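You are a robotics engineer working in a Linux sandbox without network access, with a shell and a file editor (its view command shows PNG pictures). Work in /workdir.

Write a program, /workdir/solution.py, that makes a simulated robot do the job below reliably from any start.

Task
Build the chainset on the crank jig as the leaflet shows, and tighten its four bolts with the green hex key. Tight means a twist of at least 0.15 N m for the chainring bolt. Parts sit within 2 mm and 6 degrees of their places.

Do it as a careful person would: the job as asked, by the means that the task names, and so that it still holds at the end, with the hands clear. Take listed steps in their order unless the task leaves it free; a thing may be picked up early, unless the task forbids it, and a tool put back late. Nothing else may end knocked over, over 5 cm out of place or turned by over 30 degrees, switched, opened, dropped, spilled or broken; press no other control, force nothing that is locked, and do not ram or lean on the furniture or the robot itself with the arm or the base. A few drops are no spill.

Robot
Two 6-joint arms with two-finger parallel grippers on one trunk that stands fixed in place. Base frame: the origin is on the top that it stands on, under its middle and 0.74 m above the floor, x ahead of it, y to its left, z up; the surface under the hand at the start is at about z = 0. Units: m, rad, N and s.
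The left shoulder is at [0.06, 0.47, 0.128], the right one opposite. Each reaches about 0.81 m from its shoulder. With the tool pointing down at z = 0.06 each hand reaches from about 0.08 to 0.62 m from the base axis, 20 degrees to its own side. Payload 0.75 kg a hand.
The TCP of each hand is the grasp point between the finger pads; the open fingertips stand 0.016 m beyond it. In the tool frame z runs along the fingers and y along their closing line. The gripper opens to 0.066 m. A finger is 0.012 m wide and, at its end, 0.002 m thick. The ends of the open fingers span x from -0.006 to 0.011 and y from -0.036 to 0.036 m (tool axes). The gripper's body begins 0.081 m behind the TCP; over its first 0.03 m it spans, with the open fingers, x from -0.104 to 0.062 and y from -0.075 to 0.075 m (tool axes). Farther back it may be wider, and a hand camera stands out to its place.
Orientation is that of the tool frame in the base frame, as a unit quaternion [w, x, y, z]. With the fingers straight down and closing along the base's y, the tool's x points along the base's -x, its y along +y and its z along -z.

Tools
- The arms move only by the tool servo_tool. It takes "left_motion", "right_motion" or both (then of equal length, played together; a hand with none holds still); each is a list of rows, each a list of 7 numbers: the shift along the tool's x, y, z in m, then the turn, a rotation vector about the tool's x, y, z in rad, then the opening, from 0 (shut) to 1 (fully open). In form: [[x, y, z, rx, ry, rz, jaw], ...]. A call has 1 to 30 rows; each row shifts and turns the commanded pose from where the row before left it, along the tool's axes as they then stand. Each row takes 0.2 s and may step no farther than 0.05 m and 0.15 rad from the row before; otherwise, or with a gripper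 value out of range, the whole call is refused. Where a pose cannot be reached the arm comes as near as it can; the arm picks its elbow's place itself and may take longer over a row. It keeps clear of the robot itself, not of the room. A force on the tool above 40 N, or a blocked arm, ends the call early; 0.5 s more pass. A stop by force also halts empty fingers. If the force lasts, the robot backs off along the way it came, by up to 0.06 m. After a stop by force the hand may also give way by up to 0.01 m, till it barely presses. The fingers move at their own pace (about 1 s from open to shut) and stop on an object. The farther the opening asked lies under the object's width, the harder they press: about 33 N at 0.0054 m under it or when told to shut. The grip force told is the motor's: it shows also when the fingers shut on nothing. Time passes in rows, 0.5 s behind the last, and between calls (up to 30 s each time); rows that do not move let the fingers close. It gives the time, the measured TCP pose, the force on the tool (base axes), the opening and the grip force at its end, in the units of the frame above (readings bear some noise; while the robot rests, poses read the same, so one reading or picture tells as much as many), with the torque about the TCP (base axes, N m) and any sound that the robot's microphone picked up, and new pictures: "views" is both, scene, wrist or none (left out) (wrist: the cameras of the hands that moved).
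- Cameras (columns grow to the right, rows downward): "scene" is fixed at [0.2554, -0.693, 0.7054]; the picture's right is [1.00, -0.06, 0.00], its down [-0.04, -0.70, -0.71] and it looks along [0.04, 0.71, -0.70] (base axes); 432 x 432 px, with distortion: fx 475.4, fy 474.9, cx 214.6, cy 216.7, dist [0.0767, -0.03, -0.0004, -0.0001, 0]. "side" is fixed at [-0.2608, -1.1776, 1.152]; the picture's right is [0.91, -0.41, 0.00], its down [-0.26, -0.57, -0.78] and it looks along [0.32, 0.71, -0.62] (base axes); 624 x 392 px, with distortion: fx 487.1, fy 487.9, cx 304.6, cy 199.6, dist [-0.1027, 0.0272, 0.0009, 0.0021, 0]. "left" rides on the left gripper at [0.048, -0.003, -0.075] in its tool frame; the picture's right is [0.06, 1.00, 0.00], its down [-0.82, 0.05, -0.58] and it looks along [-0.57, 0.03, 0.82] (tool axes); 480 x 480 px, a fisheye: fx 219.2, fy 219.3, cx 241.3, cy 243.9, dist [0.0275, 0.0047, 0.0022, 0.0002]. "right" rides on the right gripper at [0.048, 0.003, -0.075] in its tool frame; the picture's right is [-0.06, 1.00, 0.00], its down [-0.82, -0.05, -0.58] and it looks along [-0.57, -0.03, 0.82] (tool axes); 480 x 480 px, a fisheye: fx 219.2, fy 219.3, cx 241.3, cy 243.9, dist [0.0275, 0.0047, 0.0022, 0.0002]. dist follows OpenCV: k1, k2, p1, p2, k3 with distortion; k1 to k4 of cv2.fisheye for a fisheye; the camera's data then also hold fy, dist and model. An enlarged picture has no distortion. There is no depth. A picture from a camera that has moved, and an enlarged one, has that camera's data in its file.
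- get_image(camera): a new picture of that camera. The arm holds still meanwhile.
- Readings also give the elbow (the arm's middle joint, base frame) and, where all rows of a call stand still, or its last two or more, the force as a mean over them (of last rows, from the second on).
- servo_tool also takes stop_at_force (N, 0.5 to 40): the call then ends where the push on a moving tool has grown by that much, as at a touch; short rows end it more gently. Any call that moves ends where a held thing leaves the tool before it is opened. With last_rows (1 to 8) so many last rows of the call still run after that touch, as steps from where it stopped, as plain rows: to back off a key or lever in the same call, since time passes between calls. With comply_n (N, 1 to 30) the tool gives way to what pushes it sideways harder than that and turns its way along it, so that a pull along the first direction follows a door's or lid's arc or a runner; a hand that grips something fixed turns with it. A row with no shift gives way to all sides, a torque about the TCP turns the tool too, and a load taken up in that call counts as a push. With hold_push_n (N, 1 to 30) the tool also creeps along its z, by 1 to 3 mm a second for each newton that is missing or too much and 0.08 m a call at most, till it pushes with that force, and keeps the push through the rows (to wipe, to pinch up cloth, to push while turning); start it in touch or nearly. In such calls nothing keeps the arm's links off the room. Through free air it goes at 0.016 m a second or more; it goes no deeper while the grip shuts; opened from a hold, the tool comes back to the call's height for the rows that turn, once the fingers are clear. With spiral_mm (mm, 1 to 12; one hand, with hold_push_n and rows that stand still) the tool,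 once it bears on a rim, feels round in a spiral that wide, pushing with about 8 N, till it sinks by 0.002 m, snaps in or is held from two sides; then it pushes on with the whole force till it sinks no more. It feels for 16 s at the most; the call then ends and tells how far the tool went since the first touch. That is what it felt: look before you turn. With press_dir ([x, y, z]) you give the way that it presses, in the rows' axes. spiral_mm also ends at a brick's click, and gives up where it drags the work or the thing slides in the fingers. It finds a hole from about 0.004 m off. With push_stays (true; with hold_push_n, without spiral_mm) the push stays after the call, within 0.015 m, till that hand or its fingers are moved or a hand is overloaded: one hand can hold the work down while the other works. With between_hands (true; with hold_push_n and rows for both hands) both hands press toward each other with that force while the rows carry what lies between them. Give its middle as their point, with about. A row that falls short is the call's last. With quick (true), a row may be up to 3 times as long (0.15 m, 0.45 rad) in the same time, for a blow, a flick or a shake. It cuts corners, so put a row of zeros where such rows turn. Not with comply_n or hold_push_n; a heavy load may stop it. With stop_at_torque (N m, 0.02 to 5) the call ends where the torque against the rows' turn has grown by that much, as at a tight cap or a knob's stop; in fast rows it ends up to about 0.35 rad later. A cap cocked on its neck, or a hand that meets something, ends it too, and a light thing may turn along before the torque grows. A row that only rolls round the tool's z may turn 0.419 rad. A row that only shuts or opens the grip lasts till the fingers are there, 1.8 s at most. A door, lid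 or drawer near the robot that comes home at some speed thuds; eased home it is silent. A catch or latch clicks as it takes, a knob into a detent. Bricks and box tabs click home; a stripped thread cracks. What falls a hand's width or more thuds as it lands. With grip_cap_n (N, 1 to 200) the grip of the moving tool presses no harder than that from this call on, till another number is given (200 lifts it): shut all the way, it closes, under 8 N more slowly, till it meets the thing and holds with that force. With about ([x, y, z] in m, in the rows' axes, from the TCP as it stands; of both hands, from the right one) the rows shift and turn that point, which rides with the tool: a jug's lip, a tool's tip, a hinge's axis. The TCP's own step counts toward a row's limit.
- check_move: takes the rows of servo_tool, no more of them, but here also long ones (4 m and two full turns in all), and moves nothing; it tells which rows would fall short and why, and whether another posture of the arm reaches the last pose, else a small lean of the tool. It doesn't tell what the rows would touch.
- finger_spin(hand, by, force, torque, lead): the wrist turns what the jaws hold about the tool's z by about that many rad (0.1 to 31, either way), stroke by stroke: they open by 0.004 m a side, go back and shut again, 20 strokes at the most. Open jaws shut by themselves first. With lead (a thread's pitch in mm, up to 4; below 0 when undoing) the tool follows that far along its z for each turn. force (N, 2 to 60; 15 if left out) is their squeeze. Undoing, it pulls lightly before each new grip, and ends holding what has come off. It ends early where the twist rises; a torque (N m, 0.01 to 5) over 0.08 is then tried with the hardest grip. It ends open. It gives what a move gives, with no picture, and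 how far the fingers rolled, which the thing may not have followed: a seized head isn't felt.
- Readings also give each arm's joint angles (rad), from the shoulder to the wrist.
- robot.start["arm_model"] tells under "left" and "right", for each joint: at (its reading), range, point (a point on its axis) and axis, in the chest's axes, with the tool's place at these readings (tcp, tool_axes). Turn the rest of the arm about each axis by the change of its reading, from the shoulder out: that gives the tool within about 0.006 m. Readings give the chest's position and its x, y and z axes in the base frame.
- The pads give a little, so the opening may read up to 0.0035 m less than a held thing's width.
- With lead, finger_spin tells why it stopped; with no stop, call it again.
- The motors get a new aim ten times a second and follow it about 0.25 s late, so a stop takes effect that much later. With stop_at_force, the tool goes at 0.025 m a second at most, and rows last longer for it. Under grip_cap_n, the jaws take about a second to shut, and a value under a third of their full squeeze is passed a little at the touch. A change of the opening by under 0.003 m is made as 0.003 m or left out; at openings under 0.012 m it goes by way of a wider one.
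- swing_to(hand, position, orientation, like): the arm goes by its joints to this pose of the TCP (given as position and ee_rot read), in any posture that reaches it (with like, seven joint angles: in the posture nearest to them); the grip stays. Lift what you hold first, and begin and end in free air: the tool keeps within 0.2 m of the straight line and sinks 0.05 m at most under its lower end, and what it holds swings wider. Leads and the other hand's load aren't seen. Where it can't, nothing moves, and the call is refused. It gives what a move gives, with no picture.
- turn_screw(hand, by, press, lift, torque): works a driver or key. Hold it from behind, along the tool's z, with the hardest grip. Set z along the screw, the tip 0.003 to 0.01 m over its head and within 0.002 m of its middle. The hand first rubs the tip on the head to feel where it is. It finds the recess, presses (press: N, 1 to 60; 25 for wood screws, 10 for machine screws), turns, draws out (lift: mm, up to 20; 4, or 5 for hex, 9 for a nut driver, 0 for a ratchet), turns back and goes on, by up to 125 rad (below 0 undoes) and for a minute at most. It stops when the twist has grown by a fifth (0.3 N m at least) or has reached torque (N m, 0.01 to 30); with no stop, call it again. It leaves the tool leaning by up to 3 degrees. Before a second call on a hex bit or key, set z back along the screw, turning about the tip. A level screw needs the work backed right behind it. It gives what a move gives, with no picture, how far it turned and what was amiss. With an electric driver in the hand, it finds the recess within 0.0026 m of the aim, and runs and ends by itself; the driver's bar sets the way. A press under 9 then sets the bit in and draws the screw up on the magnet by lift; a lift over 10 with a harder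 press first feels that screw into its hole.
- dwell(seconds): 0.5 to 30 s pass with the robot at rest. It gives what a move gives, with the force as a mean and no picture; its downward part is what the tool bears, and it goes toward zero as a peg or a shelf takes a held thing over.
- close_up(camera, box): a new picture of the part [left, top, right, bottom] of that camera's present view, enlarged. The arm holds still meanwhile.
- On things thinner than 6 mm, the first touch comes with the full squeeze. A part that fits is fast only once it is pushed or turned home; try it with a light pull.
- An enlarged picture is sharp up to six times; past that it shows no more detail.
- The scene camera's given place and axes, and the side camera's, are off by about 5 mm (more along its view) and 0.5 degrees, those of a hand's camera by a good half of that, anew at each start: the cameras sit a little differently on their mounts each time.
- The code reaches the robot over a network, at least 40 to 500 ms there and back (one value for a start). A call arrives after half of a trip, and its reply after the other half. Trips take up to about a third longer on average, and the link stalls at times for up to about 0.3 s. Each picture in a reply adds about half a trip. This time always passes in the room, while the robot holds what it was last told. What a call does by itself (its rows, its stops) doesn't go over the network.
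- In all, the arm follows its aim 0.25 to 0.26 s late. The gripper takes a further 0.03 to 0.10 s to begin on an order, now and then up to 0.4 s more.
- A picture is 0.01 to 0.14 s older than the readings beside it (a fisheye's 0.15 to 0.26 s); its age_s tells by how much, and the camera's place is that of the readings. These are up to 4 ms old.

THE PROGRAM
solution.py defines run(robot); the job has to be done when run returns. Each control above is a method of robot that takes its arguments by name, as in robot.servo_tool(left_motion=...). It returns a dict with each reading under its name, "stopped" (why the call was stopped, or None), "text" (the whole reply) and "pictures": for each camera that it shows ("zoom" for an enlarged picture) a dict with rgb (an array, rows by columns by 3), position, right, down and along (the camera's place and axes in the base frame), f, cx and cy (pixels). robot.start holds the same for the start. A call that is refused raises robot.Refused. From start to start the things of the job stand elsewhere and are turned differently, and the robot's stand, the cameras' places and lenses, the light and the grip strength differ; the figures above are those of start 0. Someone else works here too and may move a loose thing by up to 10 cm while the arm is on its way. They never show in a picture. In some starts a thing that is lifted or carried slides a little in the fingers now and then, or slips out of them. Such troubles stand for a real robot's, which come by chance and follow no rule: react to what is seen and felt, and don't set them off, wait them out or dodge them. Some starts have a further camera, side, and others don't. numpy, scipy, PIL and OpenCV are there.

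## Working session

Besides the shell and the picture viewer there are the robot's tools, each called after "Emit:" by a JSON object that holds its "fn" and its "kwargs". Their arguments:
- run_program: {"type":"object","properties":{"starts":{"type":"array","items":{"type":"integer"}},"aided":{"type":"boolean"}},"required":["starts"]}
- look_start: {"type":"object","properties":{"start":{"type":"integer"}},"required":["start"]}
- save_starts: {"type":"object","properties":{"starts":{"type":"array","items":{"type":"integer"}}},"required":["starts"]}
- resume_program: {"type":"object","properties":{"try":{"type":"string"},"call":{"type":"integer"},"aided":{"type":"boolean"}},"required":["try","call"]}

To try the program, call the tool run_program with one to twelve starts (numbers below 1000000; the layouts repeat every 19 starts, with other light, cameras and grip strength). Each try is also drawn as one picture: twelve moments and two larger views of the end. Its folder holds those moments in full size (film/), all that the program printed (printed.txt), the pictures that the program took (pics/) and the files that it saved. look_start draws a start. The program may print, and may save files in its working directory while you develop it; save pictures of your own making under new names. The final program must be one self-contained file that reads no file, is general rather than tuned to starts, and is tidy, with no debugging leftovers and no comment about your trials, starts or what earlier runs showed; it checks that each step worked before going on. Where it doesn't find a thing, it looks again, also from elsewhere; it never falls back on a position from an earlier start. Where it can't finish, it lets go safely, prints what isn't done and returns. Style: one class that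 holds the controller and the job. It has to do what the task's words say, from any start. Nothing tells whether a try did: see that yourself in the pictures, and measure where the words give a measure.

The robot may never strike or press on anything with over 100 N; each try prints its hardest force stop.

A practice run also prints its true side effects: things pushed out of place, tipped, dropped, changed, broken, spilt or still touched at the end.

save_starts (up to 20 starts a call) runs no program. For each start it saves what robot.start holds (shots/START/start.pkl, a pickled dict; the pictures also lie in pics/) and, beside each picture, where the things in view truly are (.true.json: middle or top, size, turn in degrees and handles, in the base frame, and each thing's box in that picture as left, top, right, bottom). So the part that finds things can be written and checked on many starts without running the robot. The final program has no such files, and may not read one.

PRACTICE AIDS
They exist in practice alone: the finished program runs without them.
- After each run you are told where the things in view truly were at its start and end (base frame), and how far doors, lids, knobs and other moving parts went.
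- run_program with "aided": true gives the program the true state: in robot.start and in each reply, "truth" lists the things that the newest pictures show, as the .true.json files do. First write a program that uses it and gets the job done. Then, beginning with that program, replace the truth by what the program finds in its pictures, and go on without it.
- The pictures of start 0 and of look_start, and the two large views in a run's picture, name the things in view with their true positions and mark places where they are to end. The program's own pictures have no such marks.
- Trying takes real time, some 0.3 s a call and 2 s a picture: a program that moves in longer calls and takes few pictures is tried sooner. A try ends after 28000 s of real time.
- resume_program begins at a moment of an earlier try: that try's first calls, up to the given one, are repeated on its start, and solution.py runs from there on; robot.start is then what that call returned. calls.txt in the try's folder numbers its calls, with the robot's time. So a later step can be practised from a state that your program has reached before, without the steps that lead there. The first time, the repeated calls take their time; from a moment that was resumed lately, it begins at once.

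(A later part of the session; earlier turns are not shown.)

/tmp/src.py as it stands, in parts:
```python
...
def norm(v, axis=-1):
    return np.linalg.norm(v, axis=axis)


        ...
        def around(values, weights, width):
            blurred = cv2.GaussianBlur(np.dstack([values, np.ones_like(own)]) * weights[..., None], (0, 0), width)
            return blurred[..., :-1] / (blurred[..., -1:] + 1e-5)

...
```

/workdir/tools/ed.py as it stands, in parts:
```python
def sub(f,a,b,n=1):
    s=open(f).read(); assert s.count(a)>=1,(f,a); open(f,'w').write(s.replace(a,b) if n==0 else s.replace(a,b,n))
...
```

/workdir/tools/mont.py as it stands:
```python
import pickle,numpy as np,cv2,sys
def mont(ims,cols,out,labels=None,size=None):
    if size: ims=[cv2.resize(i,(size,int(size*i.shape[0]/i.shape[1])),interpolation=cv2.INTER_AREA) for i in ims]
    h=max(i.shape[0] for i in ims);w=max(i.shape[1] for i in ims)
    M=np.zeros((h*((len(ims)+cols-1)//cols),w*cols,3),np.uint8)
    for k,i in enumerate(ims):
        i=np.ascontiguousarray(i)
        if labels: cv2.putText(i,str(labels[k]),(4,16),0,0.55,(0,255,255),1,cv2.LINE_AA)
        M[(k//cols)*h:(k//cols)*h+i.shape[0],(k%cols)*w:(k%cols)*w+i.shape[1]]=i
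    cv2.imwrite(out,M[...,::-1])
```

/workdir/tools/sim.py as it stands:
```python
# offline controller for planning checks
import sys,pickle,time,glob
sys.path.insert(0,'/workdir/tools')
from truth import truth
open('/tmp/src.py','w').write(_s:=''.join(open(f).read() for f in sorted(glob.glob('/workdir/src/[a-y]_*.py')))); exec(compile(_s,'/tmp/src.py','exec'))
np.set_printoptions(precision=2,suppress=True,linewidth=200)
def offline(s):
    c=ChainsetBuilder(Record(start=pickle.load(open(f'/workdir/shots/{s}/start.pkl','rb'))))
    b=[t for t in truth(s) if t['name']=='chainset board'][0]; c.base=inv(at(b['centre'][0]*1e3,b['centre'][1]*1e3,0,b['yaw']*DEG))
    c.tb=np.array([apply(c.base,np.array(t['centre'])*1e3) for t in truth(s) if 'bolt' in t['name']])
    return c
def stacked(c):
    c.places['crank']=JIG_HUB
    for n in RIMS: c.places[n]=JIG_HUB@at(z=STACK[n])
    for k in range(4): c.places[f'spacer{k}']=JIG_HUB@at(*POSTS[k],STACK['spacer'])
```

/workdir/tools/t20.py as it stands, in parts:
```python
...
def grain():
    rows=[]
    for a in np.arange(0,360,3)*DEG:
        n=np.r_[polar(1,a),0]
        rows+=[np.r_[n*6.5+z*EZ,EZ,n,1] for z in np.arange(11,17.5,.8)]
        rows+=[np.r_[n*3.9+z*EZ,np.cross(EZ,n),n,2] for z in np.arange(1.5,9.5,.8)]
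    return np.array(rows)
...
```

```bash
cd /workdir && cat src/g_move.py src/h_handle.py
```

```text
    # ------------------------------------------------------------ moving

    def ground(self, without=()):
        return terrain(self.bench(without) + self.fixtures())

    def ease(self, arm, tool):
        return leeway(arm.side, self.joints_for(arm, tool))

    def play(self, arm, aims, rest=1):
        """Sends the motors a run of aims (joint angles), a row each."""
        rows, jaw, arm.watching = [], float(arm.jaw / FULL_OPENING), False
        for aim in aims:
            step = six_of(inv(arm.command) @ forward(arm.side, np.clip(aim, JOINT_LOW + 0.02, JOINT_HIGH - 0.02)))
            parts = int(max(norm(step[:3]) / 48, norm(step[3:]) / (0.145 if norm(step[:5]) > 1e-8 else 0.4))) + 1
            for way in [arm.command @ nudge(step * (k + 1) / parts) for k in range(parts)]:
                rows.append((six_of(inv(arm.command) @ way) * np.repeat([0.001, 1], 3)).round(8).tolist() + [jaw])
                arm.command = way
        rows += [[0.0] * 6 + [jaw]] * rest
        for first in range(0, len(rows), 30):
            reply = self.note(self.robot.servo_tool(**{arm.side + '_motion': rows[first:first + 30]}))
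            if reply['stopped'] or 'out of reach' in reply['text']:
                arm.command = read_pose(reply, arm.side)
                raise RuntimeError(f'the {arm.side} arm did not finish a move')

    def steer(self, arm, path, rest=1, free=True):
        """Takes the joints through these readings, with their aims leading by their play and droop."""
        if not passable(path):
            raise RuntimeError(f'the {arm.side} arm cannot reach a pose on its way')
        aims, turned_at, way = [], arm.joints, np.zeros(6)
        for joints in path:
            going = (np.abs(joints - turned_at) > 0.4 * SCATTER) | ((joints - turned_at) * way > 0)
            way, turned_at = np.where(going, np.sign(joints - turned_at), way), np.where(going, joints, turned_at)
            aims.append(joints + lead(joints, way) + arm.droop + arm.lag * way)
        self.play(arm, aims, rest)
        if free and arm.force < 15:
            short = np.clip(path[-1] - arm.joints, -0.02, 0.02)
            arm.droop = np.clip(arm.droop + 0.35 * np.abs(way) * short, -0.04, 0.04)
            arm.lag = np.clip(arm.lag + 0.1 * way * short, -2 * SCATTER, 2 * SCATTER)

    def set_jaw(self, arm, opening):
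        rest = 2 + int(abs(opening - arm.opening) / 12)
        arm.jaw = min(opening, FULL_OPENING)
        self.play(arm, [], rest)

    def within_reach(self, arm, tool):
        """Joint readings for a pose on the way, drawn toward the shoulder if it lies too far; or None."""
        inward = unit((self.foot(arm) - tool)[:3, 3] * (1, 1, 0))
        for shift in range(0, 150, 3):
            joints = self.joints_for(arm, frame(inward * shift) @ tool)
            if joints is not None and joints[2] > 0.4 and joints[4] < JOINT_HIGH[4] - 0.03:
                return joints
        return None

    def line(self, arm, start, goal, pace):
        step = six_of(inv(start) @ goal)
        count = int(max(norm(step[:3]), 250 * norm(step[3:])) / pace) + 1
        return [self.within_reach(arm, start @ nudge(step * (k + 1) / count)) for k in range(count)]

    def slide(self, arm, goal, pace=10.0, free=True):
        """Moves the tool in a straight line, by `pace` millimetres a row."""
        self.steer(arm, self.line(arm, self.tool(arm), goal, pace), free=free)

    def sink(self, arm, goal, within, tries, free=False):
        """Takes the tool to a goal's height by the shoulder alone."""
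        for _ in range(tries):
            short = (self.tool(arm) - goal)[2, 3]
            if abs(short) > within and arm.force < 20:
                rate = (self.tool(arm, arm.joints + 1e-3 * SHOULDER_ONLY) - self.tool(arm))[2, 3] / 1e-3
                turns = np.linspace(0, short / rate, int(abs(short) / 3) + 3)[1:]
                self.steer(arm, [arm.joints - SHOULDER_ONLY * turn for turn in turns], free=free)

    def twist(self, arm, by, point=(0, 0, 0)):
        """Turns the motors' aim about the tool's z through a point of the tool."""
        turns = np.linspace(0, by, int(abs(by) / 0.39) + 3)[1:]
        self.play(arm, [backward(arm.side, arm.command @ about(point, turn)) for turn in turns])

    def flank(self, arm, joints):
        """Points on the forearm, the hand and its load."""
        links = self.links(arm, joints)
        return np.vstack([apply(links[2], FOREARM_POINTS), apply(links[-1] @ arm.trim, self.bulk(arm)[::2])])

    def bulk(self, arm):
        """Points on the hand and its load, in the tool's frame."""
        return np.vstack([HAND_POINTS, finger_points(max(arm.opening, arm.jaw)),
                          outline(arm.held, arm.grip) if arm.held else np.zeros((0, 3))])

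    def gap(self, arm, joints):
        """The arm's distance from the other one at these readings; less if it is near itself or its joints' ends."""
        other, tool = self.other(arm), inv(self.foot(arm)) @ self.tool(arm, joints)
        return min(cdist(self.flank(arm, joints), self.flank(other, other.joints)).min(),
                   28 + own_gap(joints, tool), 50 + 140 * leeway(arm.side, joints))

    def route(self, arm, goal):
        """A path for the tool and its load to a pose in free air: over the bench, round the mast and the other arm."""
        start, end = self.tool(arm), self.within_reach(arm, goal)
        if end is None:
            return [None]
        step = six_of(inv(start) @ goal)
        count = int(max(norm(step[:3]) / 24, norm(step[3:]) / 0.09, np.abs(end - arm.joints).max() / 0.09)) + 1
        shares = np.linspace(0, 1, 3 * count + 1)
        shares = 0.5 * shares + 0.5 * np.sin(shares * np.pi / 2) ** 2
        direct = [(self.tool(arm, arm.joints + (end - arm.joints) * share), abs(np.sin(np.pi * share)) ** 0.7)
                  for share in shares]
        heights, points, away = self.ground()[10], self.bulk(arm), np.sign(self.foot(arm)[0, 3])
        best, widest = [None], min(20, self.gap(arm, arm.joints) - 3)
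        enough = min(45, self.gap(arm, arm.joints) - 3, self.gap(arm, end) - 3)
        for aside in (0, 70, 140):
            routes = []
            for forth in (0, 50, 110, 180):
                poses = [at(bulge * away * aside, bulge * forth) @ pose for pose, bulge in direct]
                cruise = max(pose[2, 3] + 16 - headroom(heights, apply(pose, points)) for pose in poses)
                routes.append((cruise + 0.3 * forth, [at(z=max(0, cruise - pose[2, 3])) @ pose for pose in poses[::3]]))
            for _, poses in sorted(routes, key=lambda route: route[0]):
                path = self.line(arm, start, poses[0], 15) + [self.within_reach(arm, pose) for pose in poses[1:]]
                path += self.line(arm, poses[-1], self.tool(arm, end), 15)
                gap = min(self.gap(arm, joints) for joints in path) if passable(path) else -np.inf
                if gap > max(widest, enough):
                    return path
                if gap > widest:
                    best, widest = path, gap
        return best

    def travel(self, arm, goal):
        path = self.route(arm, goal)
        if self.other(arm).watching and not passable(path):
            self.other(arm).watching = False
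            self.park(self.other(arm))
            path = self.route(arm, goal)
        self.steer(arm, path)

    def upright(self, arm, point, roll, lean=0.0, carried=(0, 0, 0)):
        """The tool pointing down, rolled against the arm's plane, with one of its points at a place."""
        pose = hand_pose((0, 0, 0), bearing(point - self.foot(arm)[:3, 3]) - roll, lean)
        return frame(point - apply(pose, carried)) @ pose

    def hover(self, point, height, roll=0.0):
        """Brings a free hand's camera to a height, as nearly over a point as it can; gives that arm."""
        heights, options = self.ground()[10], []
        points = np.vstack([HAND_POINTS, finger_points(FULL_OPENING)])
        for arm, back, forth, swing in itertools.product(self.arms.values(), range(-120, 400, 30), (0, 60, -60, 140, -140),
                                                         (0, 0.7, -0.7, 1.6, -1.6)):
            outward = (point - self.foot(arm)[:3, 3]) * (1, 1, 0)
            place = np.r_[point[:2], height] - back * unit(outward) + forth * EY
            cost = np.hypot(back, forth) + 30 * abs(swing) + 0.1 * norm(self.tool(arm)[:3, 3] - place)
            options += [] if arm.held else [(cost, arm, place, swing)]
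        for _, arm, place, swing in sorted(options, key=lambda option: option[0]):
            pose = self.upright(arm, place, roll + swing, 0.1, arm.mount[:3, 3])
            if (self.strain(arm, pose, 0) < 2.5
                    and min(headroom(heights, apply(at(y=y) @ pose, points)) for y in (0, -25)) > 18):
                self.park(self.other(arm))
                arm.jaw = FULL_OPENING
                if passable(self.route(arm, pose)):
                    self.travel(arm, pose)
                    return arm
        raise RuntimeError('no hand finds a place to look from')

    def stand_by(self, arm, point):
        """Brings the hand's camera to where it sees a point from the side, clear of the hand that works there."""
        ground, worker, options = self.ground(), self.other(arm), []
        home, hand = bearing(self.foot(arm)[:3, 3] - point), shifted([finger_shade(worker.opening, 3)], self.tool(worker))
        for side, swing, lean, (out, up) in itertools.product(np.arange(-1.2, 1.3, 0.3), (0.3, -0.3, 0.7, -0.7),
                                                              (0.65, 0.9, 1.05), ((165, 125), (140, 135))):
            place = point + np.r_[polar(out, home + side), up]
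            pose = hand_pose((0, 0, 0), home + side + swing, lean)
            pose = frame(place - (pose @ arm.mount)[:3, 3]) @ pose
            cost = self.strain(arm, pose, 0) + 0.3 * abs(side) + up / 30
            if cost < np.inf and self.sees(arm, pose, [point], 50).all():
                across = abs(unit(place - point) @ self.tool(worker)[:3, 1]) * (worker.held != 'key')
                hidden = hidden_by(shifted(hand, frame(-place)), point - place + np.outer((0, 6, 12), EZ)).sum()
                options.append((cost + 2 * across + hidden + crowding(ground, pose, finger_points(FULL_OPENING)), pose))
        for cost, pose in sorted(options, key=lambda option: option[0]):
            arm.jaw = 30
            if cost < np.inf and self.gap(arm, self.joints_for(arm, pose)) > 50 and passable(self.route(arm, pose)):
                if apart(pose, self.tool(arm), 150) > 12:
                    self.travel(arm, pose)
                arm.watching = True
                return

    def park(self, arm):
        goal = nudge(self.errors[:6]) @ self.base @ PARKED[arm.side]
        if apart(self.tool(arm), goal, 150) > 40:
            self.travel(arm, goal)

    def settle(self, arm, goal, point, limits, above=0.0, tries=8):
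        """Trims the joints till a point of the tool is within `limits` (level, height, tilt, yaw) of its goal.

        The joints stick and slip, so as few as possible are moved. With `above` the tool stays so much short
        of the goal along the way that the shoulder alone would take it.
        """
        weights = 1 / np.array(limits)[[0, 0, 1, 2, 2, 3]]
        for tries_left in range(tries, -1, -1):
            tool = self.tool(arm)
            axes = np.array([link[:3, :3] @ axis for link, axis in zip(self.links(arm, arm.joints), JOINT_AXES)])
            levers = apply(tool, point) - np.array(self.links(arm, arm.joints))[:6, :3, 3]
            slopes = np.c_[np.cross(axes, levers), axes].T
            sinking = slopes[:, 1] / slopes[2, 1]
            miss = np.r_[apply(goal, point) - apply(tool, point), six_of(goal @ inv(tool))[3:]] + above * sinking
            scale = np.diag(weights)
            if above:
                scale[:2, 2] = -weights[:2] * sinking[:2]
            miss, slopes = scale @ miss, scale @ slopes
            if max(norm(miss[:2]), abs(miss[2]), norm(miss[3:5]), abs(miss[5])) < 1 or not tries_left:
                return bool(tries_left)
            options = []
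            for used in list(itertools.product((0, 1), repeat=6))[1:]:
                turns = np.linalg.lstsq(slopes * used, miss, rcond=None)[0]
                options.append((np.sum((miss - slopes @ turns) ** 2) + 0.15 * np.sum((slopes * used * SCATTER) ** 2), turns))
            turns = min(options, key=lambda option: option[0])[1]
            self.steer(arm, [arm.joints + turns])


    # ------------------------------------------------------------ planning

    def strain(self, arm, tool, back):
        """A cost for how hard a pose, and one on the way out of it, is to reach past the mast and the arm itself."""
        cost = 0
        for shift in (0, back)[:1 + bool(back)]:
            pose = frame(shift * np.r_[1.4 * way_out(tool)[:2], 1]) @ tool
            joints = self.joints_for(arm, pose) if tool[2, 2] < 0.3 else None
            ease = leeway(arm.side, joints) + 0.05 * bool(shift)
            if ease > 0.07:
                forearm = np.linspace(SHOULDER[arm.side], apply(inv(self.base) @ pose, -HAND * EZ), 20)
                ease, gap = min(ease, (norm(forearm[:, :2]).min() - 95) / 100), own_gap(joints, inv(self.foot(arm)) @ pose)
            if ease <= 0.07 or gap < -6:
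                return np.inf
            cost = max(cost, 6 * max(0, 0.4 - ease) + max(0, 24 - gap) / 5 + 0.05 * abs(joints[5]))
        return cost

    def picks(self, name, ground):
        """The ways in which either arm can take a part from where it lies, the best first."""
        kind, pose, found = kind_of(name), self.places[name], []
        for (number, (tool, width, cost)), gap in itertools.product(enumerate(pinches(kind, pose)), (5, 2.5)):
            cost += (5 - gap) / 4 + crowding(ground, tool, finger_points(width + 2 * gap))
            cost += sum(apart(tool, fumble, 30) < 6 for fumble in self.fumbles)
            found += [Record(cost=cost + self.strain(arm, tool, 30), arm=arm, name=name, number=number, tool=tool,
                             grip=grip_of(kind, pose, tool), width=width, gap=gap, from_top=False)
                      for arm in self.arms.values() if cost < np.inf]
        return sorted((pick for pick in found if pick.cost < np.inf), key=lambda pick: pick.cost)

    def placing(self, arm, grip, width, seats, drops, ground, least=np.inf):
        """The best of the seats for a part that is held so, and how far above it the fingers have to let go."""
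        best = Record(cost=least, seat=None, drop=0)
        for seat, extra in seats:
            tool = seat @ inv(grip)
            cost = extra + self.strain(arm, tool, 25) if extra < best.cost else np.inf
            if cost < best.cost:
                squeeze, drop = min((crowding(ground, at(z=drop) @ tool, finger_points(width + 4)) + 0.1 * drop, drop)
                                    for drop in drops)
                if cost + squeeze < best.cost:
                    best = Record(cost=cost + squeeze, seat=seat, drop=drop)
        return best

    def plan(self, name, seats, least=np.inf):
        """The best pick for taking a part from where it lies to one of the seats, or None."""
        ground, best = self.ground({name} - {'crank'}), None
        for pick in self.picks(name, ground)[:300]:
            place = self.placing(pick.arm, pick.grip, pick.width, seats, FITS[kind_of(name)].drops, ground, least - pick.cost)
            if place.seat is not None:
                best, least = pick, pick.cost + place.cost
        return best

    def stopovers(self, name, seats, ground):
        """Free places, each with a cost, from which a part can be taken straight to one of its seats.

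        A small part may be set down there on an edge, to tip over the rest of the way.
        """
        kind = kind_of(name)
        if kind in LARGE:
            return [(STANDS[kind] @ at(yaw=k * np.pi / 2), 0) for k in range(4 if kind in RIMS else 1)]
        rest, onward, found = RESTS[kind][0][0], [], []
        for (tool, width, cost), arm in itertools.product(pinches(kind, rest)[:4 * len(LEANS[kind])], self.arms.values()):
            cost += self.placing(arm, grip_of(kind, rest, tool), width, seats, FITS[kind].drops, ground).cost
            onward.append((cost, arm, tool, finger_points(width + 10)))
        onward = sorted(onward, key=lambda way: way[0])[:4]
        for x, y, yaw in itertools.product(range(-140, 141, 40), (5, 30, 55), range(0, 360, 20)):
            spot = at(x, y, BOARD_TOP, yaw * DEG)
            if height_at(ground[10], apply(spot, 1.5 * outline(name, rest))).max() <= BOARD_TOP:
                cost = min(cost + self.strain(arm, spot @ tool, 30) + crowding(ground, spot @ tool, fingers)
                           for cost, arm, tool, fingers in onward)
                found += [(spot @ frame(7.5 * EX, EY * tilt * DEG) @ at(-7.5) @ rest, cost + tilt / 10) for tilt in (0, 12, 24)]
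        return sorted(found, key=lambda seat: seat[1])

    # ------------------------------------------------------------ taking and placing

    def pinch(self, pick):
        """Brings the open fingers round a part from close by, looking at it on the way, and shuts them."""
        arm, name, goal, kind = pick.arm, pick.name, pick.tool, kind_of(pick.name)
        above = min(9, norm((goal - self.foot(arm))[:2, 3]) / 45) if way_out(goal) is EZ else 9
        for back, spread in ((16, (3, 3, 0.5, 0.01, 0.01, 0.06)), (above, (0.7, 0.7, 0.3, 0.01, 0.01, 0.02))):
            self.check_place(arm, name, np.maximum(spread, (kind == 'key') * np.repeat([1.5, 0.02], 3)))
            tools = pinches(kind, self.places[name], pick.from_top)
            goal = tools[pick.number % len(tools)][0]
            if apart(goal, pick.tool, 30) > (14 if kind == 'key' else 8):
                raise RuntimeError(f'{name} has moved')
            arm.jaw = pick.width + 2 * pick.gap
            self.slide(arm, frame(back * way_out(goal)) @ goal)
        if way_out(goal) is EZ:
            self.settle(arm, goal, PADS[:3, 3], (0.9, 3, 0.025, 0.03), above, tries=4)
            self.sink(arm, at(z=-0.7) @ goal, 1.3, 6, free=True)
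        else:
            self.slide(arm, goal, 5)
            self.settle(arm, goal, PADS[:3, 3], (1.2, 1, 0.02, 0.03), tries=4)
        slip = (inv(self.tool(arm) @ PADS) @ goal @ PADS)[:3, 3] * (1, 0, 1)
        self.set_jaw(arm, 0)
        if not pick.width - 4 < arm.opening < pick.width + 2:
            raise RuntimeError(f'the fingers missed {name}')
        arm.held, arm.grip, arm.doubt = name, frame(slip) @ grip_of(kind, self.places.pop(name), goal), GRIP_DOUBT
        self.seated.discard(name)

    def take(self, name, pick):
        """Fetches a part, lifts it and looks at how it is held."""
        if pick is None:
            self.lose(name, self.places[name])
            raise RuntimeError(f'no hand can take {name} where it lies')
        arm = pick.arm
        self.park(self.other(arm))
        arm.jaw = max(pick.width + 2 * pick.gap, 30)
        self.fumbles.append(pick.tool)
        self.travel(arm, frame(42 * way_out(pick.tool)) @ pick.tool)
        self.pinch(pick)
        self.fumbles.pop()
        self.slide(arm, at(z=50 if pick.name == 'key' else 25) @ self.tool(arm), 6)
        self.check_load(arm, self.tool(arm) @ arm.grip)

    def approach(self, arm, seats, drops, above):
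        """Carries the held part to a height over the seat that its grip suits best; gives that placing."""
        for _ in range(4):
            grip = arm.grip
            place = self.placing(arm, grip, arm.opening + 1, seats, drops, self.ground())
            if place.seat is None:
                break
            goal = at(z=above) @ place.seat @ inv(grip)
            if apart(goal, self.tool(arm), 150) > 60:
                self.park(self.other(arm))
                self.travel(arm, goal)
            else:
                self.slide(arm, goal)
            self.check_load(arm, at(z=above - 14) @ place.seat)
            if apart(grip, arm.grip, 30) < 4:
                return place
            seats = [(place.seat, -1), *seats]
        raise RuntimeError(f'{arm.held} lies badly in the fingers')

    def thread(self, arm, mouth, depth, sway):
        """Aims the load at the pose where it enters, bears down and wiggles; true once it has gone `depth` in."""
        fit, press = FITS[kind_of(arm.held)], 3 if arm.held in RIMS else 4.5
        middle = np.mean(fit.bores, 0)
        self.settle(arm, mouth @ inv(arm.grip), apply(arm.grip, middle), fit.aim, above=3.5, tries=5)
        self.sink(arm, at(z=-press) @ mouth @ inv(arm.grip), 1.5, 2)
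        for radius in (0, 1.0, 2.2):
            if radius or sway > 0.1:
                poses = [at(*polar(radius * np.sin(np.pi * t), 6 * np.pi * t), -press)
                         @ about(apply(mouth, middle), sway * np.sin(2 * np.pi * t)) for t in np.linspace(0, 1, 29)]
                self.steer(arm, [self.within_reach(arm, pose @ mouth @ inv(arm.grip)) for pose in poses], free=False)
            miss = apply(inv(mouth) @ self.check_load(arm, mouth, bent=True), fit.bores) - fit.bores
            if norm(miss[:, :2]).max() > 3.5:
                break
            if np.sort(miss[:, 2])[:2].max() < -depth and norm(miss[:, :2]).max() < min(fit.off[0], 2.5):
                return True
        self.slide(arm, at(z=12) @ self.tool(arm), 5, free=False)
        return False

    def fit_on(self, arm, seats):
        """Threads the held part on to what it sits on, and lets it go there; false if it will not go."""
        name, fit = arm.held, FITS[kind_of(arm.held)]
        for _ in range(5):
            place = self.approach(arm, seats, fit.drops, fit.entry + 14)
            seats, mouth = [(place.seat, -1), *seats], at(z=fit.entry) @ place.seat
            self.slide(arm, at(z=5) @ mouth @ inv(arm.grip), 5)
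            if name in BOLTS and not self.other(arm).watching:
                self.stand_by(self.other(arm), mouth[:3, 3])
            self.check_load(arm, mouth)
            if self.thread(arm, mouth, min(1.6, 0.45 * fit.entry), 0.012):
                self.slide(arm, at(z=place.drop - 0.5) @ place.seat @ inv(arm.grip), 3, free=False)
                self.let_go(arm)
                if not self.check_seat(self.other(arm) if self.other(arm).watching else arm, name, place.seat):
                    self.lose(name, place.seat)
                return True
        return False

    def lay_down(self, arm, seats):
        """Sets the held part down on the board: at one of the seats or, failing that, just as it hangs."""
        name, ground, drops = arm.held, self.ground(), (0, 1, 2.5)
        loose = self.placing(arm, arm.grip, arm.opening + 1, seats, drops, ground).seat is None
        if loose:
            points = np.vstack([outline(name, arm.grip), finger_points(arm.opening + 8)])
            tools = [self.upright(arm, np.array([x, y, 0]), roll, carried=apply(arm.grip, MIDDLES[kind_of(name)]))
                     for x, y, roll in itertools.product(range(-240, 241, 40), (30, 60), (0, 1.5, -1.5))]
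            tools = [at(z=1.5 - headroom(ground[10], apply(tool, points))) @ tool for tool in tools]
            goal = min(tools, key=lambda tool: self.strain(arm, tool, 20) + tool[2, 3] / 3)
            self.park(self.other(arm))
            self.travel(arm, at(z=14) @ goal)
        else:
            place = self.approach(arm, seats, drops, 14)
            goal = at(z=place.drop + 0.3) @ place.seat @ inv(arm.grip)
        self.slide(arm, at(z=4) @ goal, 5)
        self.sink(arm, goal, 1, 2)
        self.let_go(arm)
        if loose:
            self.lose(name, self.places[name])
        else:
            self.check_place(arm, name, (5, 5, 1, 0.02, 0.02, 0.06))

    def let_go(self, arm):
        """Opens the fingers as far as there is room, and takes them away."""
        tool, ground = self.tool(arm), self.ground()
        gap = next((gap for gap in (16, 10) if crowding(ground, tool, finger_points(arm.opening + gap)) < 1.5), 6.5)
        self.places[arm.held], arm.held = tool @ arm.grip, None
        self.set_jaw(arm, arm.opening + gap)
        self.slide(arm, frame(24 * way_out(tool)) @ tool, 6)
        self.set_jaw(arm, 46)

    def advance(self, name, seats):
        """Takes a part one step nearer to its seat, from wherever it is; true once it is seen to sit there."""
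        holder, fit, seat = self.holder(name), FITS[kind_of(name)], seats[0][0]
        if holder:
            suits = self.placing(holder, holder.grip, holder.opening + 1, seats, fit.drops, self.ground()).seat is not None
            if not (suits and self.fit_on(holder, seats)):
                self.lay_down(holder, self.stopovers(name, seats, self.ground()))
        elif name not in self.places:
            middle = apply(seat, MIDDLES[kind_of(name)])
            if norm(self.lost.get(name, RACK) - middle) < fit.entry + 25:
                self.check_seat(self.hover(middle, 230), name, seat)
            if name not in self.places and not self.search([name]):
                raise RuntimeError(f'{name} cannot be found')
        elif name in BOLTS and norm(apply(inv(seat) @ self.places[name], [(0, 0, 0), (0, 0, 18)])[:, :2]).max() < 4:
            self.places[name] = self.places[name] if name in self.seated else seat
            self.seated.add(name)
        elif name not in self.seated:
            ground = self.ground([name])
            self.take(name, self.plan(name, seats, 4 if name in BOLTS else 7)
                      or self.plan(name, [*seats, *self.stopovers(name, seats, ground)])
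                      or next(iter(self.picks(name, ground)), None))
        return name in self.seated

    def back_off(self, arm):
        """Takes the hand a little way out of the work, or sideways where it is up against either arm."""
        tool, options = self.tool(arm), []
        ways = [EZ if arm.held else way_out(tool)] + [np.r_[polar(1, k * np.pi / 4), 0.3] for k in range(8)]
        for k, way in enumerate(ways):
            path = self.line(arm, tool, frame(24 * way) @ tool, 6)
            if passable(path):
                options.append((min(self.gap(arm, path[-1]), 36) - 10 * bool(k), path))
        self.steer(arm, max(options, key=lambda option: option[0], default=(0, [None]))[1], free=False)

    def recover(self):
        """After a mishap: notes what the hands have lost, and takes them clear of the work."""
        for arm in sorted(self.arms.values(), key=lambda arm: bool(arm.held)):
            self.play(arm, [], 2)
            self.places.pop(arm.held, None)
            if arm.held and arm.opening < 4:
                self.lose(arm.held, self.tool(arm) @ arm.grip)
                arm.held = None
            if not arm.held and arm.jaw < 12:
                self.set_jaw(arm, max(arm.opening + 7, 13))
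            if apart(self.tool(arm), self.base @ PARKED[arm.side], 150) > 60:
                self.back_off(arm)

    def persist(self, step, *args):
        """Repeats a step till it tells that its work is done, recovering from mishaps in between."""
        mishaps, cleared = [], 0
        for _ in range(30):
            try:
                if len(mishaps) > cleared:
                    self.recover()
                    cleared = len(mishaps)
                if step(*args):
                    return
            except RuntimeError as mishap:
                mishaps.append(str(mishap))
                if len(mishaps) > 9 or mishaps[-4:] == [str(mishap)] * 4:
                    raise
        raise RuntimeError('it took too many tries')
```

```bash
cd /workdir && cat src/i_bolts.py src/j_job.py; sed -n '/^def specks/,/^def [a-z_]*(/p' src/c_vision.py; grep -n '^def ' src/c_vision.py
```

```text
    # ------------------------------------------------------------ bolts and key

    def built(self, without):
        """The terrain as it will be with the rings on the crank."""
        places = {**self.places, **{name: seats_of(kind_of(name), post)[0][0] for name, post in ORDER}}
        return terrain([piece(name, pose) for name, pose in places.items() if name != without] + self.fixtures())

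    def clear_away(self, name):
        """Takes a bolt one step away from where the rings would shut it in; true once it lies clear."""
        ground, seats = self.built(name), seats_of('bolt', BOLTS[name])
        if self.holder(name):
            return self.lay_down(self.holder(name), self.stopovers(name, seats, ground))
        if name not in self.places:
            return not (name in self.lost and self.search([name]))
        now, then = ([pick.cost for pick in self.picks(name, g)] + [np.inf] for g in (self.ground([name]), ground))
        return then[0] <= max(now[0], 1.5) or self.take(name, self.plan(name, self.stopovers(name, seats, ground)))

    def check_height(self, arm, name):
        """Looks at a bolt in its post; gives how far it has yet to go down, and how far it went since the last look."""
        seat = self.places[name]
        pose, score = self.measure(arm, self.look_at(arm, name, seat), name, seat, (0.1, 0.1, 3, 0.01, 0.01, 0.01))
        seen, captive = score > FITS['bolt'].sure, (seat - JIG_HUB)[2, 3] < STACK['bolt'] - 2.5
        if not (seen or captive):
            self.lose(name, seat)
            raise RuntimeError(f'{name} is no longer in its post')
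        gone = (seat - pose)[2, 3] * seen
        self.places[name] = at(z=-gone) @ seat
        return (self.places[name] - JIG_HUB)[2, 3] - BOLT_HOME, gone

    def start_bolt(self, name):
        """Sets a bolt in its post and runs it nearly down with the fingers; true once that is done."""
        if not self.advance(name, seats_of('bolt', BOLTS[name])):
            return False
        arm = self.arms['left']
        self.park(self.other(arm))
        arm.jaw = 24

        def over_head(rise):
            return self.upright(arm, apply(self.places[name], (0, 0, BOLT_SHANK + 2 + TIP_Z + rise)), -2.75)

        self.travel(arm, over_head(22))
        self.check_height(arm, name)
        self.slide(arm, over_head(2), 6)
        for _ in range(14):
            to_go, gone = self.check_height(arm, name)
            down = to_go < (1.3 if gone > 0.3 else 2.5)
            if down:
                break
            turn = min((to_go - 0.7) * 2 * np.pi / PITCH, 5.5)
            self.settle(arm, over_head(0), (0, 0, TIP_Z), (0.9, 1.3, 0.025, 0.15), tries=3)
            self.set_jaw(arm, 10)
            self.sink(arm, over_head(-1.2), 0.3, 1)
            self.twist(arm, turn)
            self.set_jaw(arm, 22)
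            self.twist(arm, -turn)
        self.slide(arm, over_head(22), 6)
        return down

    def hand_over(self, giver):
        """Passes the key, upright, between the right hand at its handle's end and the left hand above it."""
        taker, (left, right) = self.other(giver), self.arms.values()
        options, ground, home = [], self.ground(), bearing((self.foot(right) - self.foot(left))[:3, 3])
        for number, (tool, width, cost) in enumerate(pinches('key', np.eye(4), taker is left)):
            tools = {taker.side: tool, giver.side: inv(giver.grip)}
            if taker is right:
                cost += self.placing(right, inv(tool), width, seats_of('key'), [0], ground).cost
            if tools['left'][:3, 0] @ tools['right'][:3, 3] > 5:
                for x, y, turn in itertools.product(range(-180, 61, 40), (0, 50), (0, 0.3, -0.3, 0.6, -0.6)):
                    key = at(x, y, 100, home + turn - bearing(-tools['right'][:3, 2]))
                    strain = self.strain(left, key @ tools['left'], 45) + sum(
                        self.strain(right, key @ tools['right'] @ at(z=-back), 0) for back in (0, 90))
                    options.append(Record(cost=cost + strain + abs(turn) / 2, arm=taker, name='key', number=number,
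                                          key=key, tool=tool, width=width, gap=8, from_top=taker is left))
        pick = min(options, key=lambda option: option.cost)
        self.park(taker)
        self.travel(giver, pick.key @ inv(giver.grip))
        self.check_load(giver, pick.key)
        self.places['key'] = self.tool(giver) @ giver.grip
        pick.tool, taker.jaw = self.places['key'] @ pick.tool, 40
        aside = {'left': at(-80, 0, 45), 'right': frame(90 * way_out(self.tool(right) if giver is right else pick.tool))}
        self.travel(taker, aside[taker.side] @ pick.tool)
        self.slide(taker, frame(40 * way_out(pick.tool)) @ pick.tool, 15)
        self.pinch(pick)
        giver.held, parting = None, self.tool(giver)
        self.set_jaw(giver, 36)
        self.slide(giver, frame(40 * way_out(parting)) @ parting, 8)
        self.slide(giver, aside[giver.side] @ parting, 15)
        self.park(giver)
        self.measure_grip(taker, taker, self.photo(taker, outline('key', self.tool(taker) @ taker.grip), 20))

    def fetch_key(self):
        """Brings the key one step nearer to the left hand, which alone reaches all four bolts from above."""
        right = self.arms['right']
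        if right.held:
            self.hand_over(right)
        elif 'key' in self.places:
            self.take('key', self.plan('key', seats_of('key')))
        else:
            self.advance('key', seats_of('key'))

    def draw_key(self, name):
        """Eases the key off and draws it out, watching that the chainset does not come up with it."""
        left, right = self.arms.values()
        seat, tip, lowest = self.places[name], left.grip[:3, 3], np.inf

        def bolt_height():
            view = self.photo(right, outline(name, seat), 28)
            return self.measure(right, view, name, seat, (0.5, 0.5, 3, 0.02, 0.02, 0.01))[0][2, 3]

        for _ in range(8):
            for _ in range(6):
                if left.torque > -0.08:
                    self.twist(left, -0.04 - 0.2 * max(left.torque, 0), tip)
            self.twist(left, 0.06, tip)
            low, lowest = self.tool(left), min(lowest, bolt_height())
            self.slide(left, at(z=9.5) @ low, 1.5, free=False)
            if bolt_height() < lowest + 1.2:
                return self.slide(left, at(z=22) @ low, 4, free=False)
            self.slide(left, at(z=-2) @ low, 2, free=False)
            lowest += 0.3
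        raise RuntimeError('the key sticks')

    def tighten(self, name):
        """Sets the key in a bolt and gives it one stroke; true once the bolt is tight."""
        left, right = self.arms.values()
        if not left.held:
            return self.fetch_key()

        def head(rise=0):
            return apply(self.places[name], (0, 0, BOLT_SHANK + BOLT_HEAD + rise))

        def over_head(rise, roll=-2.3):
            return self.upright(left, head(rise), roll, carried=left.grip[:3, 3])

        self.travel(left, over_head(25, 0.6))
        self.stand_by(right, head())
        self.check_height(right, name)
        left.doubt = np.diag([1.5, 1, 2.5, 0.03, 0.05, 0.01]) ** 2
        for rise, roll in ((25, 0.6), (22, -0.9), (18, -2.3), (5, -2.3)):
            self.slide(left, over_head(rise, roll), 30 if rise > 10 else 6)
            self.check_load(left, frame(head()))
        if norm(left.grip[:2, 3]) > 7:
            return self.hand_over(left)
        if not self.thread(left, over_head(0) @ left.grip, 2, 0.6):
            return False
        self.sink(left, over_head(-7), 0.5, 1)
        while left.torque < TIGHT and left.joints[5] < 2.7:
            self.twist(left, 0.3 if left.torque < 0.15 else 0.1, left.grip[:3, 3])
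        tight = left.torque >= TIGHT
        self.draw_key(name)
        return tight

    def put_key_back(self):
        left = self.arms['left']
        return self.hand_over(left) if left.held else self.advance('key', seats_of('key'))

    # ------------------------------------------------------------ the job

    def swing_aside(self):
        for side, arm in self.arms.items():
            turn = np.roll(Rotation.from_matrix(PARKED[side][:3, :3]).as_quat(), 1)
            self.note(self.robot.swing_to(hand=side, position=(PARKED[side][:3, 3] / 1000).tolist(), orientation=turn.tolist()))
            arm.command = PARKED[side]

    def get_ready(self):
        """Finds the board, and learns how each arm's readings err."""
        pictures = self.robot.start['pictures']
        if not self.find_board(pictures):
            self.swing_aside()
            pictures = {name: self.robot.get_image(camera=name)['pictures'][name] for name in pictures}
            if not self.find_board(pictures):
                raise RuntimeError('the board is not to be seen')
        for side, arm in self.arms.items():
            self.take_bearings(arm, view_of(pictures[side]))
        self.swing_aside()
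        for side, spots in (('left', ((-200, 0), (-60, 40), (-60, -70))), ('right', ((120, 0), (200, 40), (250, -60)))):
            arm = self.arms[side]
            self.park(self.other(arm))
            arm.jaw, studied = 40, 0
            for spot, roll, lean in zip(spots, (1.4, 0, -1.4), (0.1, 0.4, 0.2)):
                outward = np.r_[unit(spot - self.foot(arm)[:2, 3]), 0]
                poses = [self.upright(arm, np.r_[spot, 150] - back * outward, roll, lean) for back in (0, 40, -40, 80, 120, 160, 200)]
                self.travel(arm, max(poses, key=lambda pose: min(self.ease(arm, pose), 0.1)))
                self.take_bearings(arm, self.photo(arm, self.camera(arm)[:3, 3] * (1, 1, 0), 150))
                studied += studied < 2 and self.study_fingers(arm)

    def find_bolts(self):
        """Looks for the bolts; one that is hidden as yet is looked for again when its turn comes."""
        self.search([name for name in BOLTS if name not in self.places])
        return True

    def check_work(self):
        """Looks from above whether the chainset still sits down on its jig; if not, presses on the crank."""
        self.seated.discard('crank')
        arm = self.hover(apply(JIG_HUB, MIDDLES['crank']), 230)
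        if self.check_seat(arm, 'crank', JIG_HUB):
            return True
        touch = self.upright(arm, apply(JIG_HUB, (110, 0, 12)), 0, carried=(TIP_MIDDLE, 0, TIP_Z))
        self.set_jaw(arm, 4)
        self.travel(arm, at(z=25) @ touch)
        for rise in (-8, 25):
            self.slide(arm, at(z=rise) @ touch, 4, free=False)
        raise RuntimeError('the crank is not seen to sit down on its jig')

    def steps(self):
        """The job in its order: what a step does, its method, and the method's arguments."""
        return [('finding the bolts', self.find_bolts),
                *[(f'laying {name} clear of the jig', self.clear_away, name) for name in BOLTS],
                *[(f'fitting {name}', self.advance, name, seats_of(kind_of(name), post)) for name, post in ORDER],
                *[(f'starting {name}', self.start_bolt, name) for name in BOLTS],
                *[(f'tightening {name}', self.tighten, name) for name in BOLTS],
                ('putting the key back', self.put_key_back),
                ('checking the chainset', self.check_work)]

    def stand_clear(self):
        """Sets down whatever is still held, and takes both hands away."""
        for arm in sorted(self.arms.values(), key=lambda arm: bool(arm.held)):
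            if arm.held:
                self.lay_down(arm, [])
            self.park(arm)
        return True

    def build(self):
        to_do = self.steps()
        try:
            self.get_ready()
            try:
                while to_do:
                    self.persist(*to_do[0][1:])
                    to_do.pop(0)
            finally:
                self.persist(self.stand_clear)
            print('The chainset is built and its four bolts are tight.')
        except (RuntimeError, self.robot.Refused) as trouble:
            print(f'Gave up, as {trouble}. Not done:', ', '.join(step[0] for step in to_do) or 'parking the hands')


def specks(view, seen, heights, shown):
    """Small things that stand out from the surface that they lie on, as (row, column), the clearest first.

    `seen` is a level grid of points on the bench's surfaces (in the camera's frame), of which `shown` are in sight.
    """
    colours = np.log(lookup(cv2.GaussianBlur(view.rgb.astype(np.float32), (0, 0), 1), project(view, seen)) + 12)
    scores = np.zeros(heights.shape, np.float32)
    for level in np.unique(heights[shown]):
        own = cv2.erode((shown & (heights == level)).astype(np.float32), np.ones((3, 3)), iterations=2)
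        if own.sum() < 150:
            continue

        def around(values, weights, width):
            blurred = cv2.GaussianBlur(np.dstack([values, np.ones_like(own)]) * weights[..., None], (0, 0), width)
            return blurred[..., :-1] / (blurred[..., -1:] + 1e-5)

        odd = np.zeros_like(own)
        for _ in range(2):
            change = colours - around(colours, own * (1.02 - odd) ** 2, 7)
            light = change.mean(2)
            odd = (norm(change - light[..., None]) / 0.06) ** 2 + np.where(light > 0, light / 0.15, light / 0.6) ** 2
            odd = own * odd / (1 + odd)
        scores += own * (odd - around(odd, own, 10)[..., 0])
    scores = cv2.GaussianBlur(scores, (0, 0), 2.5)
    tops = np.argwhere((scores == cv2.dilate(scores, np.ones((15, 15)))) & (scores > 0.14))
    return sorted(tops, key=lambda top: -scores[top[0], top[1]])


3:def view_of(picture):
20:def project(view, points):
34:def in_picture(view, points, margin=3):
40:def lookup(image, pixels):
45:def piece(name, pose):
50:def outline(name, pose):
54:def shifted(pieces, motion):
58:def hidden_by(pieces, points, margin=0.0):
67:def seen_edges(view, pieces, screens):
81:def edge_pixels(view, edges, motion, x):
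89:def edge_peaks(view, pixels, normals, reach):
103:def rough_fits(view, pixels, normals, slopes, weights, count):
136:def polish(view, pixels, normals, slopes, weights, x, widths):
153:def match(view, pieces, screens, pivot, prior):
180:def evidence(found, prior):
186:def edge_field(view, pixels, shown):
196:def edge_pattern(pieces, sight, focal, cell):
215:def level_grid(middle, span, cell):
220:def sweep(view, camera, pieces, screens, grid, poses, count):
245:def specks(view, seen, heights, shown):
```

```bash
cd /workdir && sed -n 1,185p src/c_vision.py | sed -n '45,66p;153,185p'; cat /tmp/s3.py; cat /tmp/k2.py; cat tools/ed.py
```

```text
def piece(name, pose):
    """A named part at a pose; a number at the name's end tells parts of one kind apart."""
    return Record(name=name, shape=SHAPES[kind_of(name)], pose=pose)


def outline(name, pose):
    return apply(pose, SHAPES[kind_of(name)].samples[::4, :3])


def shifted(pieces, motion):
    return [Record(name=p.name, shape=p.shape, pose=motion @ p.pose) for p in pieces]


def hidden_by(pieces, points, margin=0.0):
    """Which points the pieces hide; all in the camera's frame."""
    hidden = np.zeros(len(points), bool)
    for p in pieces:
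        back = inv(p.pose)
        hidden[~hidden] = blocked(p.shape, back[:3, 3], apply(back, (points - margin * unit(points))[~hidden]))
    return hidden


def match(view, pieces, screens, pivot, prior):
    """Moves the pieces, as one body, till their edges lie on the picture's.

    Poses are in the camera's frame; `prior` is the covariance of the shift and turn in the pivot's frame.
    The result holds that step, its covariance, the motion, and the share of the edges that were met.
    """
    root = np.linalg.cholesky(prior)

    def motion(x):
        return pivot @ nudge(root @ x) @ inv(pivot)

    x = np.zeros(6)
    for stage, widths in enumerate(((3, 2.5, 2, 1.6, 1.3), (2, 1.6, 1.3, 1, 1), (1.2, 1, 0.8, 0.8, 0.8))):
        edges = seen_edges(view, shifted(pieces, motion(x)), screens)
        if len(edges) < 12:
            return Record(step=np.zeros(6), cov=prior, motion=np.eye(4), score=0.0, count=0, strain=0.0, scores={})
        back = inv(motion(x))
        edges[:, :3], edges[:, 3:6] = apply(back, edges[:, :3]), edges[:, 3:6] @ back[:3, :3].T
        starts = [x] if stage else rough_fits(view, *edge_pixels(view, edges, motion, x), 6) + [x]
        trials = [polish(view, *edge_pixels(view, edges, motion, start), start, widths) for start in starts]
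        x, information, hits = max(trials, key=lambda t: (t[2] @ edges[:, 6]) * np.exp(-0.004 * t[0] @ t[0]))
    owned = {p.name: edges[:, 7] == k for k, p in enumerate(pieces)}
    return Record(step=root @ x, cov=root @ np.linalg.inv(information) @ root.T, motion=motion(x), count=len(edges),
                  score=np.average(hits, weights=edges[:, 6]), strain=norm(x),
                  scores={name: hits[own].mean() for name, own in owned.items() if own.sum() > 10})


def evidence(found, prior):
    """What a match tells apart from its prior: a step, and a cautious covariance."""
    firmness = np.linalg.inv(found.cov) - 0.97 * np.linalg.inv(prior)
    return np.linalg.solve(firmness, np.linalg.solve(found.cov, found.step)), 4 * np.linalg.inv(firmness)


exec(open('/tmp/s2.py').read().split("if __name__")[0])
def make(fine=.03,thr=.14,ring=1.0,corner=True,wide=10):
  def f(view, seen, heights, shown):
    colours = np.log(lookup(cv2.GaussianBlur(view.rgb.astype(np.float32), (0, 0), 1), project(view, seen)) + 12)
    scores = np.zeros(heights.shape, np.float32)
    east, north = (cv2.Scharr(colours.mean(2), cv2.CV_32F, *order, scale=1 / 32) for order in ((1, 0), (0, 1)))
    for level in np.unique(heights[shown]):
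        own = cv2.erode((shown & (heights == level)).astype(np.float32), np.ones((3, 3)), iterations=2)
        if own.sum() < 150:
            continue
        def around(values, weights, width):
            blurred = cv2.GaussianBlur(np.dstack([values, np.ones_like(own)]) * weights[..., None], (0, 0), width)
            return blurred[..., :-1] / (blurred[..., -1:] + 1e-5)
        a,b,c=around(np.dstack([east**2+north**2,east**2-north**2,2*east*north]),own,2).transpose(2,0,1)
        rough=np.maximum(a-corner*np.hypot(b,c),0)/fine**2
        odd = np.zeros_like(own)
        for _ in range(2):
            change = colours - around(colours, own * (1.02 - odd) ** 2, 7)
            light = change.mean(2)
            odd = (norm(change - light[..., None]) / 0.06) ** 2 + np.where(light > 0, light / 0.15, light / 0.6) ** 2+rough
            odd = own * odd / (1 + odd)
        scores += own * (odd - ring*around(odd, own, wide)[..., 0])
    scores = cv2.GaussianBlur(scores, (0, 0), 2.5)
    tops = np.argwhere((scores == cv2.dilate(scores, np.ones((15, 15)))) & (scores > thr))
    return sorted(tops, key=lambda top: -scores[top[0], top[1]])
  return f
if __name__=='__main__':
  if sys.argv[1]=='0':
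    evaluate('old',specks)
    for k in (dict(fine=.04),dict(fine=.025),dict(fine=.015),dict(fine=.025,ring=1.6)): evaluate(str(k),make(**k),True)
  else:
    for k in (dict(fine=.04,ring=1.6),dict(fine=.025,ring=2.2),dict(fine=.015,ring=1.6),dict(fine=.025,ring=1.6,wide=14),dict(fine=.025,ring=2.2,wide=14)): evaluate(str(k),make(**k))
exec(open('/workdir/tools/rep.py').read())
ims=[]
for run in sys.argv[1:]:
    K=pickle.load(open(f'/tmp/key_{run}.pkl','rb'))[:32]; grip=None; rows=[]
    for i,o in enumerate(K):
        c,arm=state(o['own']); v=pic_view(o['own']); grip=arm.grip if grip is None else grip
        back=inv(c.eye(arm)); screens=shifted([finger_shade(arm.opening+2.5)],back)
        m=match(v,[piece('key',back@grip)],screens,back@PADS,0.5*GRIP_DOUBT+0.6*np.diag([4,1,4,.04,.1,.04])**2)
        grip=inv(back)@m.motion@back@grip
        c2,_=state(o['l']); tz=c2.tool(c2.arms['left'])[2,3]-(o['true'][0][2]-51.5)
        rows.append((grip[0,3],grip[1,3],grip[2,3],tz,m.score))
        if i in (0,31): ims.append(label(overlay(v,[piece('key',back@grip)],screens,1),'%s %d'%(run,i)))
    R=np.array(rows); print(run)
    for k,f in zip(range(5),('%5.1f','%5.1f','%5.0f','%5.0f','%5.2f')): print(''.join(f%x for x in R[:,k]))
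sheet(ims,3)
def sub(f,a,b,n=1):
    s=open(f).read(); assert s.count(a)>=1,(f,a); open(f,'w').write(s.replace(a,b) if n==0 else s.replace(a,b,n))
def cut(f,a,b,new):
    s=open(f).read(); i=s.index(a); j=s.index(b,i) if b else len(s); open(f,'w').write(s[:i]+new+s[j:])
A,B,C,D,E,F,G,H,I,J=[f'/workdir/src/{n}.py' for n in 'a_geom b_parts c_vision d_arm e_core f_look g_move h_handle i_bolts j_job'.split()]
```

```bash
cd /workdir && export OMP_NUM_THREADS=1 && cat > /tmp/e1.py <<'EOF'
exec(open('/workdir/tools/ed.py').read())
sub(C,"""    scores = np.zeros(heights.shape, np.float32)
    for level""","""    east, north = (cv2.Scharr(colours.mean(2), cv2.CV_32F, *order, scale=1 / 32) for order in ((1, 0), (0, 1)))
    slopes = np.dstack([east ** 2 + north ** 2, east ** 2 - north ** 2, 2 * east * north])
    scores = np.zeros(heights.shape, np.float32)
    for level""")
sub(C,"""        odd = np.zeros_like(own)
        for _ in range(2):""","""        odd, grain = np.zeros_like(own), around(slopes, own, 2)
        rough = np.maximum(grain[..., 0] - norm(grain[..., 1:]), 0) / 0.04 ** 2
        for _ in range(2):""")
sub(C,"""            odd = own * odd / (1 + odd)
        scores += own * (odd - around(odd, own, 10)[..., 0])""","""            odd = own * (odd + rough) / (1 + odd + rough)
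        scores += own * (odd - around(odd, own, 14)[..., 0])""")
EOF
python3 /tmp/e1.py; cat /tmp/s2.py | head -40; cat tools/rep.py | head -40
```

```text
exec(open('/workdir/tools/rep.py').read())
W=[o for f in sorted(glob.glob('/tmp/wide_*.pkl')) for o in pickle.load(open(f,'rb')) if o['cells']]
def project(v,px): return px
def evaluate(tag,f,show=False):
    ranks=[]; n=[]; miss=[]
    for o in W:
        tops=f(Record(rgb=o['rgb']),o['px'],o['h'],o['shown']); n.append(min(len(tops),6))
        for rc,d,p in o['cells']:
            k=[i for i,t in enumerate(tops) if norm(t-rc)<7]; others=[i for i,t in enumerate(tops) if any(norm(t-c[0])<7 for c in o['cells'])]
            r=k[0]-sum(i<k[0] for i in others) if k else 99; ranks.append((r,d))
            if r>3 and d<360: miss.append((o,rc,r))
    R=np.array(ranks); near=R[:,1]<360
    print(tag,len(R),near.sum(),'near: rank0 %.3f <=1 %.3f <=3 %.3f | far <=3 %.3f | looks %.1f'%(*[(R[near,0]<=k).mean() for k in (0,1,3)],(R[~near,0]<=3).mean(),np.mean(n)),flush=True)
    if show: sheet([label(cv2.resize(cv2.getRectSubPix(o['rgb'],(60,60),tuple(map(float,o['px'][tuple(rc)]))),(160,160),interpolation=cv2.INTER_CUBIC),'%s %d r%d'%(o['run'][1:].replace('start',''),o['n'],r)) for o,rc,r in miss[:40]],8)
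if __name__=='__main__': evaluate('old',specks,True)
# replays controller states stored beside the pictures of a run
exec(open('/workdir/tools/sim.py').read())
from mont import mont
def load(run): return [l for f in sorted(glob.glob(f'/workdir/runs/{run}/log*.pkl')) for l in pickle.load(open(f,'rb'))]
def pic_view(l): return view_of({**l['pic'],'rgb':np.ascontiguousarray(cv2.imdecode(l['pic']['rgb'],1)[...,::-1])})
def state(l):
    c=ChainsetBuilder.__new__(ChainsetBuilder); vars(c).update(pickle.loads(l['state'])[1]); c.sightings=[]; return c,c.arms[l['kw']['camera']]
def bolts_of(s):
    T=truth(s%19); b=[t for t in T if t['name']=='chainset board'][0]; B=inv(at(b['centre'][0]*1e3,b['centre'][1]*1e3,0,b['yaw']*DEG))
    return [(apply(B,np.array(t['centre'])*1e3),t['yaw']-b['yaw'],t['tilt']) for t in T if 'bolt' in t['name']]
def overlay(view,pieces,screens=[],scale=2,color=(0,255,0),im=None):
    s=seen_edges(view,pieces,screens)
    if im is None: im=cv2.resize(view.rgb,None,fx=scale,fy=scale,interpolation=cv2.INTER_CUBIC)
    for u in (project(view,s[:,:3])+.5)*scale-.5: cv2.circle(im,tuple(np.rint(u*16).astype(int)),int(10*scale//2+4),color,-1,cv2.LINE_AA,4)
    return im
def sheet(ims,c,name='ov'):
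    ims=list(ims)
    while len(ims)%c: ims.append(np.zeros_like(ims[0]))
    cv2.imwrite(f'/workdir/pics/{name}.png',np.vstack([np.hstack(ims[i:i+c]) for i in range(0,len(ims),c)])[...,::-1])
def label(im,t,s=.45):
    im=np.ascontiguousarray(im); cv2.putText(im,t,(3,14),0,s,(0,0,0),3,cv2.LINE_AA); cv2.putText(im,t,(3,14),0,s,(255,255,0),1,cv2.LINE_AA); return im
def true_of(l,word):
    T=l['r'].get('truth') or []; b=[t for t in T if t['name']=='chainset board']
    if b: true_of.B=inv(at(b[0]['centre'][0]*1e3,b[0]['centre'][1]*1e3,0,b[0]['yaw']*DEG)); true_of.y=b[0]['yaw']
    return [(apply(true_of.B,np.array(t['centre'])*1e3),(t['yaw']-true_of.y+180)%360-180,t.get('tilt')) for t in T if word in t['name']]
```

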